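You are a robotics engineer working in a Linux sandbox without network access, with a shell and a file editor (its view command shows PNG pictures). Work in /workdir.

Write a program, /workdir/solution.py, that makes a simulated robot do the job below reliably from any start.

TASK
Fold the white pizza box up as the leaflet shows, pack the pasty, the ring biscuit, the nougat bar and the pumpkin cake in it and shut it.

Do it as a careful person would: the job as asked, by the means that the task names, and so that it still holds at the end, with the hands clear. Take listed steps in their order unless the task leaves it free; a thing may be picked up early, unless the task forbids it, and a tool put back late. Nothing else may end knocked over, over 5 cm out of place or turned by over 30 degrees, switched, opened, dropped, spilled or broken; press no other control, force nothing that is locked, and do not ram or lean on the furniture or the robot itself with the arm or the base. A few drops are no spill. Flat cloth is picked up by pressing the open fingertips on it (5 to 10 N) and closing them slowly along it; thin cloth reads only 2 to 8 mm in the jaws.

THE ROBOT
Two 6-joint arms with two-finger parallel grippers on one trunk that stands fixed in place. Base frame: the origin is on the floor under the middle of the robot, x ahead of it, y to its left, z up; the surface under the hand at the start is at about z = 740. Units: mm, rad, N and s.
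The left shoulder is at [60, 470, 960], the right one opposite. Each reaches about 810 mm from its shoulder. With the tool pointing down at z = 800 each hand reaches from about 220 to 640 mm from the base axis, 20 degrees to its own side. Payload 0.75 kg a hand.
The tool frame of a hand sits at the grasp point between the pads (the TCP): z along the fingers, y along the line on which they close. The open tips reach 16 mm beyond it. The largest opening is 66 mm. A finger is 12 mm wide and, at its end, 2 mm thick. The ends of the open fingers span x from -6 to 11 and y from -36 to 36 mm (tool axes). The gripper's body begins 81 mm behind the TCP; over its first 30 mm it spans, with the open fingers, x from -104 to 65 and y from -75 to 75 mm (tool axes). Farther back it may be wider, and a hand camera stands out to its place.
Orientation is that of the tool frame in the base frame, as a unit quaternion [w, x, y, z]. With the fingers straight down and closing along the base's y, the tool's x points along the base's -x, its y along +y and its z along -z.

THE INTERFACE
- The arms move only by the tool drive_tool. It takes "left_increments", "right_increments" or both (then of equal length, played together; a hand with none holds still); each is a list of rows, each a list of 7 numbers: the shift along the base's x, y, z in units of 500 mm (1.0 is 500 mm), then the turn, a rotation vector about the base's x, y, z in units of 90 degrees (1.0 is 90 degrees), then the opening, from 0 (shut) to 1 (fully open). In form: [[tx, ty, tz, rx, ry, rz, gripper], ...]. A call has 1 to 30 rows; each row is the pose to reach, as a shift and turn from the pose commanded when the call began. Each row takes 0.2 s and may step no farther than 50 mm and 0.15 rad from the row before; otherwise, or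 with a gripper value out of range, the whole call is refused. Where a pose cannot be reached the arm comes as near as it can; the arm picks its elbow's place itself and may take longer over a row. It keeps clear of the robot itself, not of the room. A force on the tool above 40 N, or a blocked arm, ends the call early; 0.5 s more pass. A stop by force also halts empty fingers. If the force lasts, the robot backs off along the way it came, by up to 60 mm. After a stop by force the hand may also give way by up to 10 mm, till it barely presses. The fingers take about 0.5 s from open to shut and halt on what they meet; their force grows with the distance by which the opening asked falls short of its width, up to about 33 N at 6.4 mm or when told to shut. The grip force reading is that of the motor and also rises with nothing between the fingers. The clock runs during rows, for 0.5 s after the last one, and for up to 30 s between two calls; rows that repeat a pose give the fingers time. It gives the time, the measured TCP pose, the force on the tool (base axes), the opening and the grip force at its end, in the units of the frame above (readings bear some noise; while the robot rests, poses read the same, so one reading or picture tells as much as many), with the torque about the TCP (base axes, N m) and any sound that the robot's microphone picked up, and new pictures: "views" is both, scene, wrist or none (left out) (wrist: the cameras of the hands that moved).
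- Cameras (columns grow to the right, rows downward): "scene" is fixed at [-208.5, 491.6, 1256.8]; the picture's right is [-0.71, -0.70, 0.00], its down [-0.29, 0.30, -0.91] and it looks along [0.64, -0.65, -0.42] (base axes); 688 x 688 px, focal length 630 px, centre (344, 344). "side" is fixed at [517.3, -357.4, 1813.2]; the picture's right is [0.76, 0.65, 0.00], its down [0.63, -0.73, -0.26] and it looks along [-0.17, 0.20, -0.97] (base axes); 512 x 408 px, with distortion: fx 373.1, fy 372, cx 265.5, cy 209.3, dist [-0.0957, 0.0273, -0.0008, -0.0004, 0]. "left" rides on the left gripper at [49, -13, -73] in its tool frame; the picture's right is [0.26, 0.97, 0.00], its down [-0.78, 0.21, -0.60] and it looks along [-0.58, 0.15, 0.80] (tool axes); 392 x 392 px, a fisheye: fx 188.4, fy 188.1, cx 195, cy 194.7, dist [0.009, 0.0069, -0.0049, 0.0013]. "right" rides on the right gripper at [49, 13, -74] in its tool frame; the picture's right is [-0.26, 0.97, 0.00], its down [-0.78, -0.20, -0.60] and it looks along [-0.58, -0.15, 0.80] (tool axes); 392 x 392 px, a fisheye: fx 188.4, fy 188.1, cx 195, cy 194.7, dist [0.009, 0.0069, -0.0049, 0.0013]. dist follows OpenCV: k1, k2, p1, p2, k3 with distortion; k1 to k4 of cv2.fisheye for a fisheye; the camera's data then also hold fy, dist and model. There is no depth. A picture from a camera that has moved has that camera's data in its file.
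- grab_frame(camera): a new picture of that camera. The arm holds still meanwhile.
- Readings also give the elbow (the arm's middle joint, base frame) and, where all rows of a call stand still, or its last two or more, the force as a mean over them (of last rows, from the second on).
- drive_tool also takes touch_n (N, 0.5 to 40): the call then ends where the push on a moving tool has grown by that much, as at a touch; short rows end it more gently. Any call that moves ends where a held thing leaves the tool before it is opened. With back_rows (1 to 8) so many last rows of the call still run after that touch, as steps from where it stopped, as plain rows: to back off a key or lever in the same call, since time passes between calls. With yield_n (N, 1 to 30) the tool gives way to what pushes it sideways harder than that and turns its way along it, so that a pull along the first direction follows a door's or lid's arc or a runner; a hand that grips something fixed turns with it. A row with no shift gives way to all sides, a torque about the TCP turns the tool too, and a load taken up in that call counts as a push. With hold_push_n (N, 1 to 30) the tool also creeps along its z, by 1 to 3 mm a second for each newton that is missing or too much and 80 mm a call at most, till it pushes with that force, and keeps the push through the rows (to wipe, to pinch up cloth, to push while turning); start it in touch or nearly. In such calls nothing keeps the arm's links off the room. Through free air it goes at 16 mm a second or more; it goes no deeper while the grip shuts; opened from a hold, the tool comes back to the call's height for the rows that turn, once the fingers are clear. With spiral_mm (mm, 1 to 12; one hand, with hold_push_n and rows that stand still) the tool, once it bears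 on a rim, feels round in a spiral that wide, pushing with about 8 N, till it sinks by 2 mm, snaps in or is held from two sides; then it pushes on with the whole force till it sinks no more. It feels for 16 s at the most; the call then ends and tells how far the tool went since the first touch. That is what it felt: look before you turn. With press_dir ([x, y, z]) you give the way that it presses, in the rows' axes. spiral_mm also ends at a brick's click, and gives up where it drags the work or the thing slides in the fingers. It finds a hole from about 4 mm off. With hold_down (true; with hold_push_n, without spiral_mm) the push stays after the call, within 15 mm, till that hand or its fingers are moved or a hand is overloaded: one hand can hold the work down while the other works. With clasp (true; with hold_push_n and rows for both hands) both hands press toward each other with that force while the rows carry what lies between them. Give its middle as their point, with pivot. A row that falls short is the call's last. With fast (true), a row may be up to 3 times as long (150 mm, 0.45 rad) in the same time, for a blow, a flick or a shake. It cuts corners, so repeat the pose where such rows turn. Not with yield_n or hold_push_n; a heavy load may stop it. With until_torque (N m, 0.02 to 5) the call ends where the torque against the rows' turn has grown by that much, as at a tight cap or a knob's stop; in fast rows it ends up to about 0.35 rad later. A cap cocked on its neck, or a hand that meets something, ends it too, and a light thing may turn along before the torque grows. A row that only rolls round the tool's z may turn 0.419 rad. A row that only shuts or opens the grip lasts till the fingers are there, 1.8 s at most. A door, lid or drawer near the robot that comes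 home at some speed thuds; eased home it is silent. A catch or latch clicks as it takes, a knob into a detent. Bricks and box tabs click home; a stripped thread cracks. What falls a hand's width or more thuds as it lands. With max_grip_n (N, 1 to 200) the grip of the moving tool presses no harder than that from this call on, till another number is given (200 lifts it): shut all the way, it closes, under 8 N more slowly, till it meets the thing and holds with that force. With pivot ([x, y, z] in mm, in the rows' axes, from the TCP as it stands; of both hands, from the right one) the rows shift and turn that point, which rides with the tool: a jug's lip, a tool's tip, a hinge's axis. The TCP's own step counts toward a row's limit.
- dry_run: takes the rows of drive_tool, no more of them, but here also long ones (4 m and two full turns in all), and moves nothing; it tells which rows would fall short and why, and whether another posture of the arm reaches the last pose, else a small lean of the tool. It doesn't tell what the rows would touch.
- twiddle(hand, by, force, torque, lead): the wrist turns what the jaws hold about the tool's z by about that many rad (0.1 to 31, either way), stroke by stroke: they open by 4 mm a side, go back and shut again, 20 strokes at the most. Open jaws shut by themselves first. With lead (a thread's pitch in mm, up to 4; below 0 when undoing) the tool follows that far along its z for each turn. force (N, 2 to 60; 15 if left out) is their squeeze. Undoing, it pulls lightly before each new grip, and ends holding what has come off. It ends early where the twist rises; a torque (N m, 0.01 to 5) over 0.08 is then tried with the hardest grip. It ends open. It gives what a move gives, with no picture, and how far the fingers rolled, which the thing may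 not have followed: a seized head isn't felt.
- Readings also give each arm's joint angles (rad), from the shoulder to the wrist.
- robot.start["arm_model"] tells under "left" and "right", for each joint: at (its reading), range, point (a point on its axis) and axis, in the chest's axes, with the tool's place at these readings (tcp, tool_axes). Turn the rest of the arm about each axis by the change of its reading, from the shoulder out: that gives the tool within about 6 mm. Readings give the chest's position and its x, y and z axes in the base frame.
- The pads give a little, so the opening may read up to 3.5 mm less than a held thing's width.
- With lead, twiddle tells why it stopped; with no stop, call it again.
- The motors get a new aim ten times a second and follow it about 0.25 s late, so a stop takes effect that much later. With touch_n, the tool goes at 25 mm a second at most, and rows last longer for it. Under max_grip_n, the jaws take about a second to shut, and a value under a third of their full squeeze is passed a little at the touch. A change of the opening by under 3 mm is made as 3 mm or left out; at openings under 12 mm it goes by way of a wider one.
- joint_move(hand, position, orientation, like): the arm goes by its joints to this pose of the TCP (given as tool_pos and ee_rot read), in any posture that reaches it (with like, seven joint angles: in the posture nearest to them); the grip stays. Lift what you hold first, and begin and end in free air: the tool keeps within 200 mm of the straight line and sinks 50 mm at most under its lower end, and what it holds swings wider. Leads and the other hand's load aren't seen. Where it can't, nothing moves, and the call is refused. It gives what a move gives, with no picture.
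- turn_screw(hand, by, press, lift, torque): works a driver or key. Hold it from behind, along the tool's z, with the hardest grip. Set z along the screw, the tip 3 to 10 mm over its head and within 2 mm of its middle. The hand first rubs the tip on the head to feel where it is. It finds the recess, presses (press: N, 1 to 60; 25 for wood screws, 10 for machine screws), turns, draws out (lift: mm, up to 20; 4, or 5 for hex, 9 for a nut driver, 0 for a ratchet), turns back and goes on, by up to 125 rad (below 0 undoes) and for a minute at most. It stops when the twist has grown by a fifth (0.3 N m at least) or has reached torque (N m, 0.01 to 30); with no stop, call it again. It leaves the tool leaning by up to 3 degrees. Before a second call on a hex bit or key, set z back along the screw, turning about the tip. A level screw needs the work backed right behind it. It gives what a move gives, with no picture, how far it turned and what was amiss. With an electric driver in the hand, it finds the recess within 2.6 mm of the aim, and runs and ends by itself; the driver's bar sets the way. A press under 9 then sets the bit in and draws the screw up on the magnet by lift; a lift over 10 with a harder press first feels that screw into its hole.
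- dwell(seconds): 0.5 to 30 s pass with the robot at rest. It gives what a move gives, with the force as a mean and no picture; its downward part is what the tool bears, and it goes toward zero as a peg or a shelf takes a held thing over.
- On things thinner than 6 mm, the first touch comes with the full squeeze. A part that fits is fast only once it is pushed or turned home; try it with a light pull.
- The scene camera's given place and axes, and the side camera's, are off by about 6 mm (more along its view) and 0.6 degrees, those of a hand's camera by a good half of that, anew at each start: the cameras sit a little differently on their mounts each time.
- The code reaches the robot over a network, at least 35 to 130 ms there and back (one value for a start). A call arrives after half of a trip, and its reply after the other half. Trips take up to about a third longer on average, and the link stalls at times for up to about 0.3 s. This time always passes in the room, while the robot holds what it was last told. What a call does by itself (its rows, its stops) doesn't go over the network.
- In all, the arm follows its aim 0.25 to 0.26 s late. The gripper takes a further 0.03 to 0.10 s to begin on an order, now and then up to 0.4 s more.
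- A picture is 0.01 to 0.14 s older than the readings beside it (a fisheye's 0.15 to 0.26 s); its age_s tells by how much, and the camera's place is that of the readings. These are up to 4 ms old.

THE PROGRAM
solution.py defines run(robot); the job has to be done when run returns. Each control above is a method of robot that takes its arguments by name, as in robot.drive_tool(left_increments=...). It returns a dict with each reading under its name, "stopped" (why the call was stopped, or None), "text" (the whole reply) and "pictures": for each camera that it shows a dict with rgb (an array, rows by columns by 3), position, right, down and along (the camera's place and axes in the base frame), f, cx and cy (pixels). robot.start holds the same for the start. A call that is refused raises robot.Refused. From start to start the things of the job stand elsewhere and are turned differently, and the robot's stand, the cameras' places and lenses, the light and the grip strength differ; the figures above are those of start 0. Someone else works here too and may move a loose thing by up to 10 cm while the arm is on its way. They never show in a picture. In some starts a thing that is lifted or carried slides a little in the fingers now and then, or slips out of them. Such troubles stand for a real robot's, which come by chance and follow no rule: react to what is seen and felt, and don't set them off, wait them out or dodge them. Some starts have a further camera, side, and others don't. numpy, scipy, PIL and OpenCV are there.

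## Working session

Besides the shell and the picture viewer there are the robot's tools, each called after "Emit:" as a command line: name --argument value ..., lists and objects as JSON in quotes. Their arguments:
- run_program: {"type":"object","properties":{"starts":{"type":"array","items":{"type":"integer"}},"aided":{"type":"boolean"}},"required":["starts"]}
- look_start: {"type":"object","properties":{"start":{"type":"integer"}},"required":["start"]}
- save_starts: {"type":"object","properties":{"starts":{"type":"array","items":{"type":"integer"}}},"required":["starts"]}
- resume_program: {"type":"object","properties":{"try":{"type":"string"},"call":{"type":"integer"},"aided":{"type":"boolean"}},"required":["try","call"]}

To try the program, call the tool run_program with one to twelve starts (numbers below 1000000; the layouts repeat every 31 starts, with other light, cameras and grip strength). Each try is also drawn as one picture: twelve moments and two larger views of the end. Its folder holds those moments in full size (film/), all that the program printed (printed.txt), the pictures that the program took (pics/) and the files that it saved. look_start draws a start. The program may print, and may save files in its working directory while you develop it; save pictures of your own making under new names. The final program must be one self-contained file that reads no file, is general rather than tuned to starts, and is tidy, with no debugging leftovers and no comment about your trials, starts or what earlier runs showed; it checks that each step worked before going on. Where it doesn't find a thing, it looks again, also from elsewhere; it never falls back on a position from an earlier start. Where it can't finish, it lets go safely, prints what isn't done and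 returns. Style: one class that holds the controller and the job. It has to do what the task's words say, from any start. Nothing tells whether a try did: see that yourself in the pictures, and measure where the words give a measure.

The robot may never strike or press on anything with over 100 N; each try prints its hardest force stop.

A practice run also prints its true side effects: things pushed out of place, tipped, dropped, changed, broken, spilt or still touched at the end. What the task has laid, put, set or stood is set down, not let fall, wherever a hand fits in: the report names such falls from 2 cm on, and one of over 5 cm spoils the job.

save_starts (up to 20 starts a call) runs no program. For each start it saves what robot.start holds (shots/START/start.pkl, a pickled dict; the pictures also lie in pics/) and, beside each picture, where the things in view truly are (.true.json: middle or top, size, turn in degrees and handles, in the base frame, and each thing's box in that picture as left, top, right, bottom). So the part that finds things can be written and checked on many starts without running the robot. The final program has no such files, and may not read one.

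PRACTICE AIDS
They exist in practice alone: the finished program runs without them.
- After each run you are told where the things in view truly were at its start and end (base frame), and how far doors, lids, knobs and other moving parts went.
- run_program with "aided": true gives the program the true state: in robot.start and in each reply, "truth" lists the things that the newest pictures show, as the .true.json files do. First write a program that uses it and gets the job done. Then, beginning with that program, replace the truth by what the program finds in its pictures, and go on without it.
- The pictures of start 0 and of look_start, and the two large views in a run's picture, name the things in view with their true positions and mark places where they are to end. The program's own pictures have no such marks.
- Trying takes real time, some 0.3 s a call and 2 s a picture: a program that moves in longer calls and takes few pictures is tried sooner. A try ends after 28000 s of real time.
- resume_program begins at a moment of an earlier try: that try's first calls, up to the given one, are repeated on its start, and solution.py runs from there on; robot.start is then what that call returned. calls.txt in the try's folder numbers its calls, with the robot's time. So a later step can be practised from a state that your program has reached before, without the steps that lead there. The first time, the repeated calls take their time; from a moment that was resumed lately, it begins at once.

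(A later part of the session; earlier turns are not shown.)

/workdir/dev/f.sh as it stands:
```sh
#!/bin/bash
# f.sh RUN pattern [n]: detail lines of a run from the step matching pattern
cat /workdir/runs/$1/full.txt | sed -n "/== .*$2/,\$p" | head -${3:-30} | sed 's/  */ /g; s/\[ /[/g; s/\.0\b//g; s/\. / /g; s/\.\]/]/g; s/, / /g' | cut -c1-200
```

```bash
cd /workdir; f(){ dev/f.sh $1 "$2" 200 | sed -n "/^$3/,\$p" | head -$4 | sed 's/ Ls.*box/ box/' ; }; f 093_start30 rolling "left away" 19; echo; f 093_start5 rolling "a 14" 14; echo;  f 093_start1 rolling "a 14" 10;  f 093_start11 rolling "a 14" 8; f 093_start17 rolling "a 14" 10
```

```text
left away [-27 -46.1 3.1] [8.7 -45.4 3 ] g 35.7 0 F [-3 -1 18] box [385.2 -200.6] -5
a 29 [-26.8 -46.2 2.9] [5 -45.7 2.7] g 31.8 1.7 F [-9 -8 15] box [385.8 -200 ] -4
a 23 [-26.5 -46.5 3.2] [1.7 -46.1 2.9] g 28.2 13.7 F [-8 -10 14] box [387.2 -197.2] -4
a 18 [-22.3 -46.4 3.2] [1.4 -46.1 2.9] g 23.7 15.2 F [-5 -6 14] box [387.8 -197 ] -5
a 14 [-22.4 -46.5 2.9] [1.3 -46.2 2.6] g 23.7 20.3 F [-7 -9 15] box [388.2 -196 ] -5
r 0 [-21 -46.1 2.8] [1.5 -45.8 2.7] g 22.5 21.6 F [5 4 6] box [388.8 -195.8] -4
r -3 [-14.5 -46.3 3.2] [1.4 -46.1 2.4] g 15.9 24.2 F [-4 -4 8] box [388 -197.6] -4
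r -6 [-8 -46.2 3.2] [1.2 -46.1 2.2] g 9.3 23.2 F [-4 -4 6] box [387.8 -198.2] -4
r 0 [-7.7 -46.3 3.1] [1.3 -46.1 3 ] g 9 22.2 F [4 2 7] box [388.2 -197.2] -4
r 5 [-7.5 -46.4 3.2] [1.8 -46.2 4 ] g 9.3 23.8 F [3 2 8] box [388.2 -197 ] -4
r 10 [-7.6 -46.4 3.3] [4 -46.2 5.3] g 11.7 24.5 F [6 5 8] box [388.2 -197 ] -4
r 0 [-5.7 -46.2 3.6] [1.2 -46.2 3.6] g 6.9 22.2 F [-6 -6 9] box [388 -198] -4
r -6 [-5.9 -45.7 4 ] [1 -45.7 3.3] g 6.9 22.3 F [-7 -8 9] box [389 -197] -4
r 0 [-5.7 -46 3.2] [1.2 -46 3.2] g 6.9 22 F [5 3 4] box [390 -196.2] -4
r 5 [-5.7 -46 2.9] [1.8 -46 3.5] g 7.5 23.1 F [4 4 6] box [390 -196.2] -4
r 10 [-5.8 -46.4 3.3] [3.6 -46.4 4.9] g 9.6 24.9 F [6 6 6] box [389.2 -196.4] -4
r 0 [-5.7 -46.2 3.2] [1.2 -46.2 3.2] g 6.9 22.2 F [-5 -5 8] box [389 -197.4] -3
again 466 the tabs of the inner wall did not click
TEXT 468 heard: click click

a 14 [-17.5 -45.6 2.6] [1.6 -44.5 2.5] g 19.1 17.5 F [-4 -5 10] box [396.2 -192.4] -4
r 0 [-9.6 -45 2.8] [1.3 -44.6 2.8] g 10.9 29.9 F [5 5 4] box [398 -195.8] -3
r -3 [-5.8 -44.9 3 ] [1.1 -44.9 2.6] g 7 17.5 F [-6 -8 7] box [401 -197.2] -1
r -6 [-5.8 -44.4 3 ] [1.1 -44.4 2.3] g 7 17.6 F [-7 -8 7] box [401.4 -195.8] -1
r 0 [-5.8 -44.3 2.5] [1.2 -44.2 2.4] g 7 18.1 F [4 4 3] box [402.2 -194.8] -1
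r 5 [-6.1 -44.3 2.3] [1.7 -44.2 3 ] g 7.8 18.8 F [4 3 5] box [402.4 -194.6] -1
r 10 [-6.1 -44.9 3.7] [3.2 -44.9 5.3] g 9.4 25.2 F [6 5 7] box [402 -194.8] -1
r 0 [-6 -44.4 2.7] [1 -44.4 2.7] g 7 17.4 F [-6 -6 7] box [402 -195.2] -1
r -6 [-6 -44.5 3.4] [0.9 -44.5 2.7] g 7 17.5 F [-6 -8 5] box [402 -194.8] -1
r 0 [-5.9 -44.5 2.2] [1.1 -44.5 2.2] g 7 17.6 F [5 4 6] box [402.2 -193.8] -1
r 5 [-6.2 -44.5 2.3] [1.6 -44.4 3 ] g 7.8 19.7 F [5 4 4] box [402.2 -193.8] -1
r 10 [-5.9 -44.2 4.3] [3.4 -44.1 5.9] g 9.4 24.7 F [4 4 6] box [402 -194.2] -1
r 0 [-5.9 -44.7 2.8] [1.1 -44.7 2.8] g 7 17.7 F [-6 -6 6] box [402 -194.8] -1
again 432 the tabs of the inner wall did not click

a 14 [-22 -45.6 3.2] [2 -45 3] g 24 15.6 F [-6 -7 11] box [381 -211] -10
r 0 [-22.2 -45.6 3.1] [1.5 -44.9 3 ] g 23.7 26 F [3 5 1] box [380.6 -211.4] -10
r -3 [-6.2 -45.6 3.2] [0.8 -45.6 2.9] g 7 21.2 F [0 1 7] box [379 -218.8] -9
r -6 [-6 -45 3.5] [0.9 -45 2.7] g 7 21.3 F [-3 -6 5] box [382.2 -214 ] -9
r 0 [-5.9 -45.5 2.9] [1.1 -45.5 2.9] g 7 21.4 F [6 3 1] box [382.6 -214.4] -9
r 5 [-5.7 -45.3 3 ] [2 -45.2 3.7] g 7.7 22.7 F [5 3 2] box [382.6 -214.4] -9
r 10 [-5.9 -45.5 5.9] [3 -45.4 7.3] g 9 25.9 F [5 5 6] box [382 -214.6] -8
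r 0 [-5.5 -45.5 3.1] [1.5 -45.5 3.2] g 7 21.3 F [-5 -6 5] box [382 -214.4] -8
r -6 [-5.8 -45.4 3.9] [1.1 -45.4 3.1] g 7 20.8 F [-4 -6 5] box [383 -213] -8
r 0 [-5.5 -45 3.1] [1.5 -45 3 ] g 7 21 F [4 3 3] box [383 -213.4] -8
a 14 [-22.6 -44 2 ] [1.5 -43.7 1.7] g 24.1 15.3 F [-6 -7 11] box [390 -218.4] -3
r 0 [-21.3 -44.2 2 ] [1.1 -43.9 1.9] g 22.4 23.4 F [3 6 3] box [389.8 -218.6] -3
r -3 [-8.2 -44.3 1.9] [1.2 -44.2 1.4] g 9.4 21.1 F [-1 0 6] box [389.4 -224.2] -3
r -6 [-6 -44.2 2.3] [1.3 -44.1 1.6] g 7.3 15.8 F [-5 -5 5] box [391 -221.8] -3
TEXT 446 heard: click click
r 0 [-5.5 -44.2 2 ] [1.8 -44.1 1.9] g 7.3 16 F [5 2 4] box [391 -221.8] -3
# RolInnWalOve 449 t1051 Ls89 Rs89 Lf90 Rf90 F90 A84 B95
== pressing the left back ear in
a 14 [-22.6 -45.8 3 ] [1.5 -45.1 2.7] g 24.1 16.6 F [-8 -9 13] box [377.6 -204.2] -6
r 0 [-22.4 -45.8 2.8] [1.4 -45.1 2.7] g 23.8 27.5 F [3 5 5] box [377.6 -204.2] -6
r -3 [-10.4 -45.9 3 ] [1.4 -45.7 2.3] g 11.9 27.3 F [1 1 9] box [378 -209.2] -6
r -6 [-5.4 -45.4 3.2] [1.8 -45.4 2.4] g 7.3 18 F [-5 -6 5] box [379.6 -209.8] -5
r 0 [-5.6 -45.2 2.7] [1.7 -45.2 2.6] g 7.3 18.2 F [4 2 6] box [381 -208.4] -5
TEXT 472 heard: click click
r 5 [-5.7 -45.4 2.9] [2.1 -45.4 3.5] g 7.9 19.8 F [4 2 5] box [381 -207.8] -5
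r 10 [-5.8 -45.4 3.1] [3.9 -45.3 4.7] g 9.9 25.9 F [4 4 7] box [380.8 -208 ] -5
r 0 [-5.7 -45.4 3.4] [1.6 -45.5 3.4] g 7.3 18.1 F [-6 -6 8] box [380.8 -208.2] -4
# RolInnWalOve 477 t1141 Ls89 Rs89 Lf90 Rf90 F90 A83 B96
```

```bash
cd /workdir; for s in 1 11 17; do dev/f.sh 093_start$s "shutting" 16 | tail -n +2; done
```

```text
move [322 -103] 16 [400 -196] 5 front wall
swung [-43 -0.5 75.9] [3.7 -0.1 29.4] g 65.9 0 F [-1 -1 2] K91 L61 Lw94? Rw90? P51 box [404.3 -196.3] 5
bent [-13.9 -18.6 95.2] [-13.8 20.4 95.1] g 39 0 F [-1 2 1] K85 L69 Lw94? Rw90? P96 box [404.7 -197 ] 5
18 [-8.9 18.1 84.4] [-8.8 -20.9 84.3] g 39 0.1 F [-1 4 1] K87 L81 Lw94? Rw90? P62 box [404.7 -197.7] 5
15 [-7.2 18.1 75.9] [-7.1 -20.9 75.9] g 39 0 F [2 -0 1] K87 L83 Lw94? Rw90? P62 box [404.7 -197.7] 5
12 [-5.4 19 66.5] [-5.2 -20 66.3] g 39 0.1 F [-3 4 0] K87 L86 Lw94? Rw90? P60 box [404.3 -198 ] 5
9 [-5.5 -20.6 66.5] [-5.5 18.4 66.8] g 39 0.1 F [-4 5 0] K87 L86 Lw94? Rw90? P60 box [404 -198] 5
pressed [-49.8 -0.4 54.4] [7.2 -0.7 21.4] g 65.9 0 F [-5 -7 17] K91 L87 Lw94? Rw90? P28 box [404.3 -192 ] 5
# ShuLid 750 t1734 K82 L57 Lw93 Rw90 P49
swung [-46.2 5.5 77 ] [0.5 6.3 30.3] g 66.1 0.1 F [2 -2 2] K91 L61 Lw97? Rw90? P61 box [399 -196.7] 4
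bent [-13.9 22 95.4] [-13.8 -19.6 95.4] g 41.6 0.1 F [0 2 1] K90 L62 Lw97? Rw90? P104 box [399 -195.7] 4
18 [-9.7 20.3 86.2] [-9.2 -21.3 86 ] g 41.6 0.1 F [-2 3 1] K89 L70 Lw97? Rw90? P100 box [399 -195.3] 4
15 [-9.4 19.2 76.2] [-9.3 -22.4 76.2] g 41.6 0.1 F [3 0 1] K87 L76 Lw97? Rw90? P100 box [398.7 -194.3] 4
12 [-7.7 19.6 65.6] [-7.3 -22 65.6] g 41.6 0 F [1 2 1] K86 L80 Lw97? Rw90? P98 box [398.7 -194.3] 4
9 [-8.1 19.9 66.1] [-7.9 -21.7 66.1] g 41.6 0.1 F [-0 2 -0] K87 L82 Lw97? Rw90? P100 box [398.7 -194.3] 4
pressed [-51.4 4.4 50.1] [5.9 4.4 17 ] g 66.1 0.1 F [-3 -5 11] K90 L92 Lw97? Rw90? P89 box [396 -190.7] 4
# ShuLid 818 t1891 K90 L92 Lw96 Rw90 P88
STOP 790 row 12 (right hand): F at 58 N 
again 790 the right hand was held up
STOP 805 row 9 (right hand): F at 43 N 
again 805 the right hand was held up
swung [-46 0.9 71.5] [0.9 0.7 25 ] g 66 0 F [-0 -1 0] K91 L67 Lw95? Rw90? P61 box [314 -41] 10
bent [-12.4 19.8 92.9] [-12.3 -19.1 93 ] g 38.9 0.1 F [-0 3 2] K86 L73 Lw95? Rw90? P94 box [314.7 -39.7] 10
18 [-9.5 21.2 83.2] [-9.3 -17.7 83.1] g 38.9 0.1 F [-0 2 1] K86 L76 Lw95? Rw90? P94 box [314.7 -39 ] 10
15 [-7.1 21.1 74.1] [-6.9 -17.8 74.1] g 38.9 0 F [-1 2 1] K86 L79 Lw95? Rw90? P92 box [314.7 -39 ] 10
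12 [-6.9 19.3 65.5] [-6.7 -19.6 65.6] g 38.9 0.1 F [-0 1 0] K87 L81 Lw95? Rw90? P95 box [314.7 -39 ] 10
9 [-6.7 19.4 65.5] [-6.5 -19.5 65.5] g 38.9 0.1 F [0 2 1] K87 L83 Lw95? Rw90? P96 box [315 -39] 10
pressed [-50.9 -1.6 50.8] [6.3 -1.7 17.9] g 66 0.1 F [0 -6 13] K91 L91 Lw95? Rw90? P89 box [314.7 -34.3] 10
# ShuLid 837 t1989 K89 L93 Lw95 Rw90 P87
```

```bash
cd /workdir
sed -n '780,792p;800,807p' runs/093_start17/calls.txt | cut -c1-170; ls runs/093_start17 runs/093_start17/film | head -30
```

```text
780 1843.1 s drive_tool
781 1843.2 s grab_frame
782 1847.9 s drive_tool
783 1848.0 s grab_frame
784 1854.8 s drive_tool
785 1855.9 s drive_tool
786 1862.1 s drive_tool
787 1863.5 s drive_tool
788 1864.8 s drive_tool
789 1866.6 s drive_tool
790 1869.6 s drive_tool
791 1872.7 s drive_tool
792 1873.6 s joint_move
800 1897.1 s drive_tool
801 1903.4 s drive_tool
802 1904.9 s drive_tool
803 1906.2 s drive_tool
804 1908.1 s drive_tool
805 1910.3 s drive_tool
806 1913.3 s drive_tool
807 1914.2 s joint_move
runs/093_start17:
calls.txt
film
film.png
full.txt
log.pkl
out.txt
pics
printed.txt
solution.py
states.pkl

runs/093_start17/film:
00_0s.png
01_61s.png
02_118s.png
03_188s.png
04_296s.png
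05_469s.png
06_727s.png
07_901s.png
08_1110s.png
09_1375s.png
10_1694s.png
11_1989s.png
```

```bash
cd /workdir; for s in 17:235 30:250 8:228 1:496 11:171; do r=${s%:*}; n=${s#*:}; echo "-- $r"; grep -B4 -A4 "^STOP $n" runs/093_start$r/full.txt | grep -v "^again" | sed 's/  */ /g; s/\[ /[/g; s/\.0\b//g; s/\. / /g; s/\.\]/]/g; s/, / /g' | cut -c1-150; done
```

```text
-- 17
ear peak [-227.1 -38.9 2.9] [-166.6 -57.3 6.6] g 63.4 0 F [-3 -1 28] Ls75 Rs80 Lf85 Rf-1? Lb149 Rb-1 box [388.9 -201.1] -7
# FolLefBacEarIn 221 t553 Ls71 Rs80 Lf85 Rf-1 Lb87 Rb-1
== folding the right back ear in
ear down [-234 102.5 6.8] [-228.3 37.6 2.8] g 65.3 0 F [-0 1 13] Ls71 Rs80 Lf85? Rf-1 Lb87 Rb-1 box [390.3 -198.8] -7
STOP 235 row 5 (right hand): F at 44 N 
ear down [-234.5 102.3 6.7] [-228.6 37 2.9] g 65.7 0.3 F [2 -0 10] Ls71 Rs75 Lf85? Rf-1 Lb87 Rb69 box [401.7 -187.8] -12
ear peak [-230.3 33.2 2.9] [-169.7 53.5 6.4] g 64 0.1 F [1 -4 25] Ls71 Rs72 Lf85 Rf-1? Lb87 Rb136 box [400 -188.3] -12
# FolRigBacEarIn 256 t638 Ls71 Rs71 Lf85 Rf-1 Lb87 Rb78
-- 30
ear peak [-226.5 -38.9 2.6] [-165.9 -57.6 6.3] g 63.6 0 F [-1 -1 24] Ls75 Rs84 Lf85 Rf-1? Lb149 Rb-1 box [402.5 -262.6] -5
# FolLefBacEarIn 239 t596 Ls71 Rs84 Lf85 Rf-1 Lb87 Rb-1
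== folding the right back ear in
ear down [-234 102.7 6 ] [-228.2 37 2.4] g 66 0.1 F [5 1 10] Ls71 Rs84 Lf85? Rf-1 Lb87 Rb-1 box [403.9 -260.2] -5
STOP 250 row 9 (right hand): F at 50 N 
move [420 -258] -5 [390 -256] -5 right side
ear down [-234.6 101.4 6.3] [-228.5 35.8 2.7] g 66 0.8 F [7 1 12] Ls71 Rs83 Lf85? Rf-1 Lb87 Rb20 box [393 -253.5] -5
ear peak [-230.2 32.8 2.6] [-169.4 53.2 6.2] g 64.2 0.7 F [-1 -5 22] Ls71 Rs80 Lf85 Rf-1? Lb87 Rb143 box [390.6 -253.9] -5
-- 8
ear peak [-227.4 -37.7 2.8] [-166.4 -56.6 6.1] g 64 0.4 F [-4 -2 27] Ls78 Rs82 Lf87 Rf-0? Lb146 Rb-0 box [395.6 -204 ] -17
# FolLefBacEarIn 217 t547 Ls74 Rs82 Lf87 Rf-0 Lb85 Rb-0
== folding the right back ear in
ear down [-234.7 102.4 7 ] [-228.7 36.9 3.3] g 65.9 0.1 F [6 3 14] Ls74 Rs82 Lf87? Rf-0 Lb85 Rb-0 box [398.7 -201.3] -17
STOP 228 row 10 (right hand): F at 42 N 
ear down [-234.7 102.8 6.8] [-228.9 37.6 3.2] g 65.5 0 F [1 1 12] Ls74 Rs83 Lf87? Rf-0 Lb85 Rb24 box [418.8 -200 ] -17
ear peak [-230.6 33.8 3.2] [-169.6 54 6.6] g 64.4 0.1 F [-0 -4 24] Ls74 Rs80 Lf87 Rf-0? Lb85 Rb142 box [416.8 -200.7] -17
# FolRigBacEarIn 247 t618 Ls74 Rs75 Lf87 Rf-0 Lb85 Rb83
-- 1
roll 48 52 [-17.7 1.2 3.5] [12.5 1.2 36.6] g 44.8 0.1 F [2 5 20] K-0 L0 Lw7 Rw0 P0 box [411.4 -124.5] -15
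down 18.5 rest 7 [-18.8 -0.6 3 ] [46.5 -0.8 0.9] g 65.3 0 F [7 1 12] K-0 L0 Lw7 Rw0 P0 box [411 -124.8] -15
close 61.2 [-18.4 -0.8 2.8] [42.4 -1.1 1.1] g 60.8 5.3 F [7 -1 14] K-0 L0 Lw8 Rw0 P0 box [411 -124.8] -15
roll 48 50.2 [-19.1 -0.3 3.7] [13.3 -0.8 39.5] g 48.3 5.3 F [1 0 22] K-0 L0 Lw79 Rw0 P0 box [411 -124.8] -15
STOP 496 row 2 (right hand): F at 41 N 
down 27 rest 37 [-23.7 0.6 3.1] [41.5 0.7 1.6] g 65.3 0 F [5 0 12] K-0 L0 Lw37 Rw0 P0 box [409.2 -125.5] -15
swept 18.2 [-24.7 1.4 3.6] [-11.1 1.5 14.4] g 17.3 0.1 F [2 0 21] K-0 L0 Lw132 Rw0 P0 box [407.7 -126.2] -15
down 41.9 rest 68 [-39.6 1 2.8] [25.6 1.4 1 ] g 65.3 0.1 F [2 0 9] K-0 L0 Lw68 Rw0 P0 box [407.2 -126.4] -15
-- 11
STOP 155 row 16 (right hand): slip
roll 48 47 [-14.9 0.6 3.4] [13 0.5 34.3] g 41.6 0 F [-2 -2 22] Ls80 Rs94 Lf-0 Rf0 Lb-0 Rb0 box [398.5 -289.6] 0
down 28.9 rest 49 [-29 0 2.2] [37 0.1 -0.2] g 66.1 0.1 F [7 5 11] Ls80 Rs49 Lf-0 Rf0 Lb-0 Rb0 box [398.9 -289.8] 0
STOP 170 row 23 (right hand): slip
STOP 171 row 1 (right hand): F at 47 N 
down 45 rest 71 [-44.5 0.4 2 ] [21.6 0.7 -0.3] g 66.1 0 F [3 1 6] Ls80 Rs71 Lf-0 Rf-1 Lb-0 Rb-1 box [399 -292.2] 0
swept 29.1 [-43.7 0.8 2.8] [-21.5 0.7 20.3] g 28.3 0 F [-2 -0 23] Ls80 Rs139 Lf-0 Rf-6 Lb-0 Rb-6 box [398 -292.3] 0
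# FolRigSidUp 192 t459 Ls80 Rs82 Lf-0 Rf-0 Lb-0 Rb-0
```

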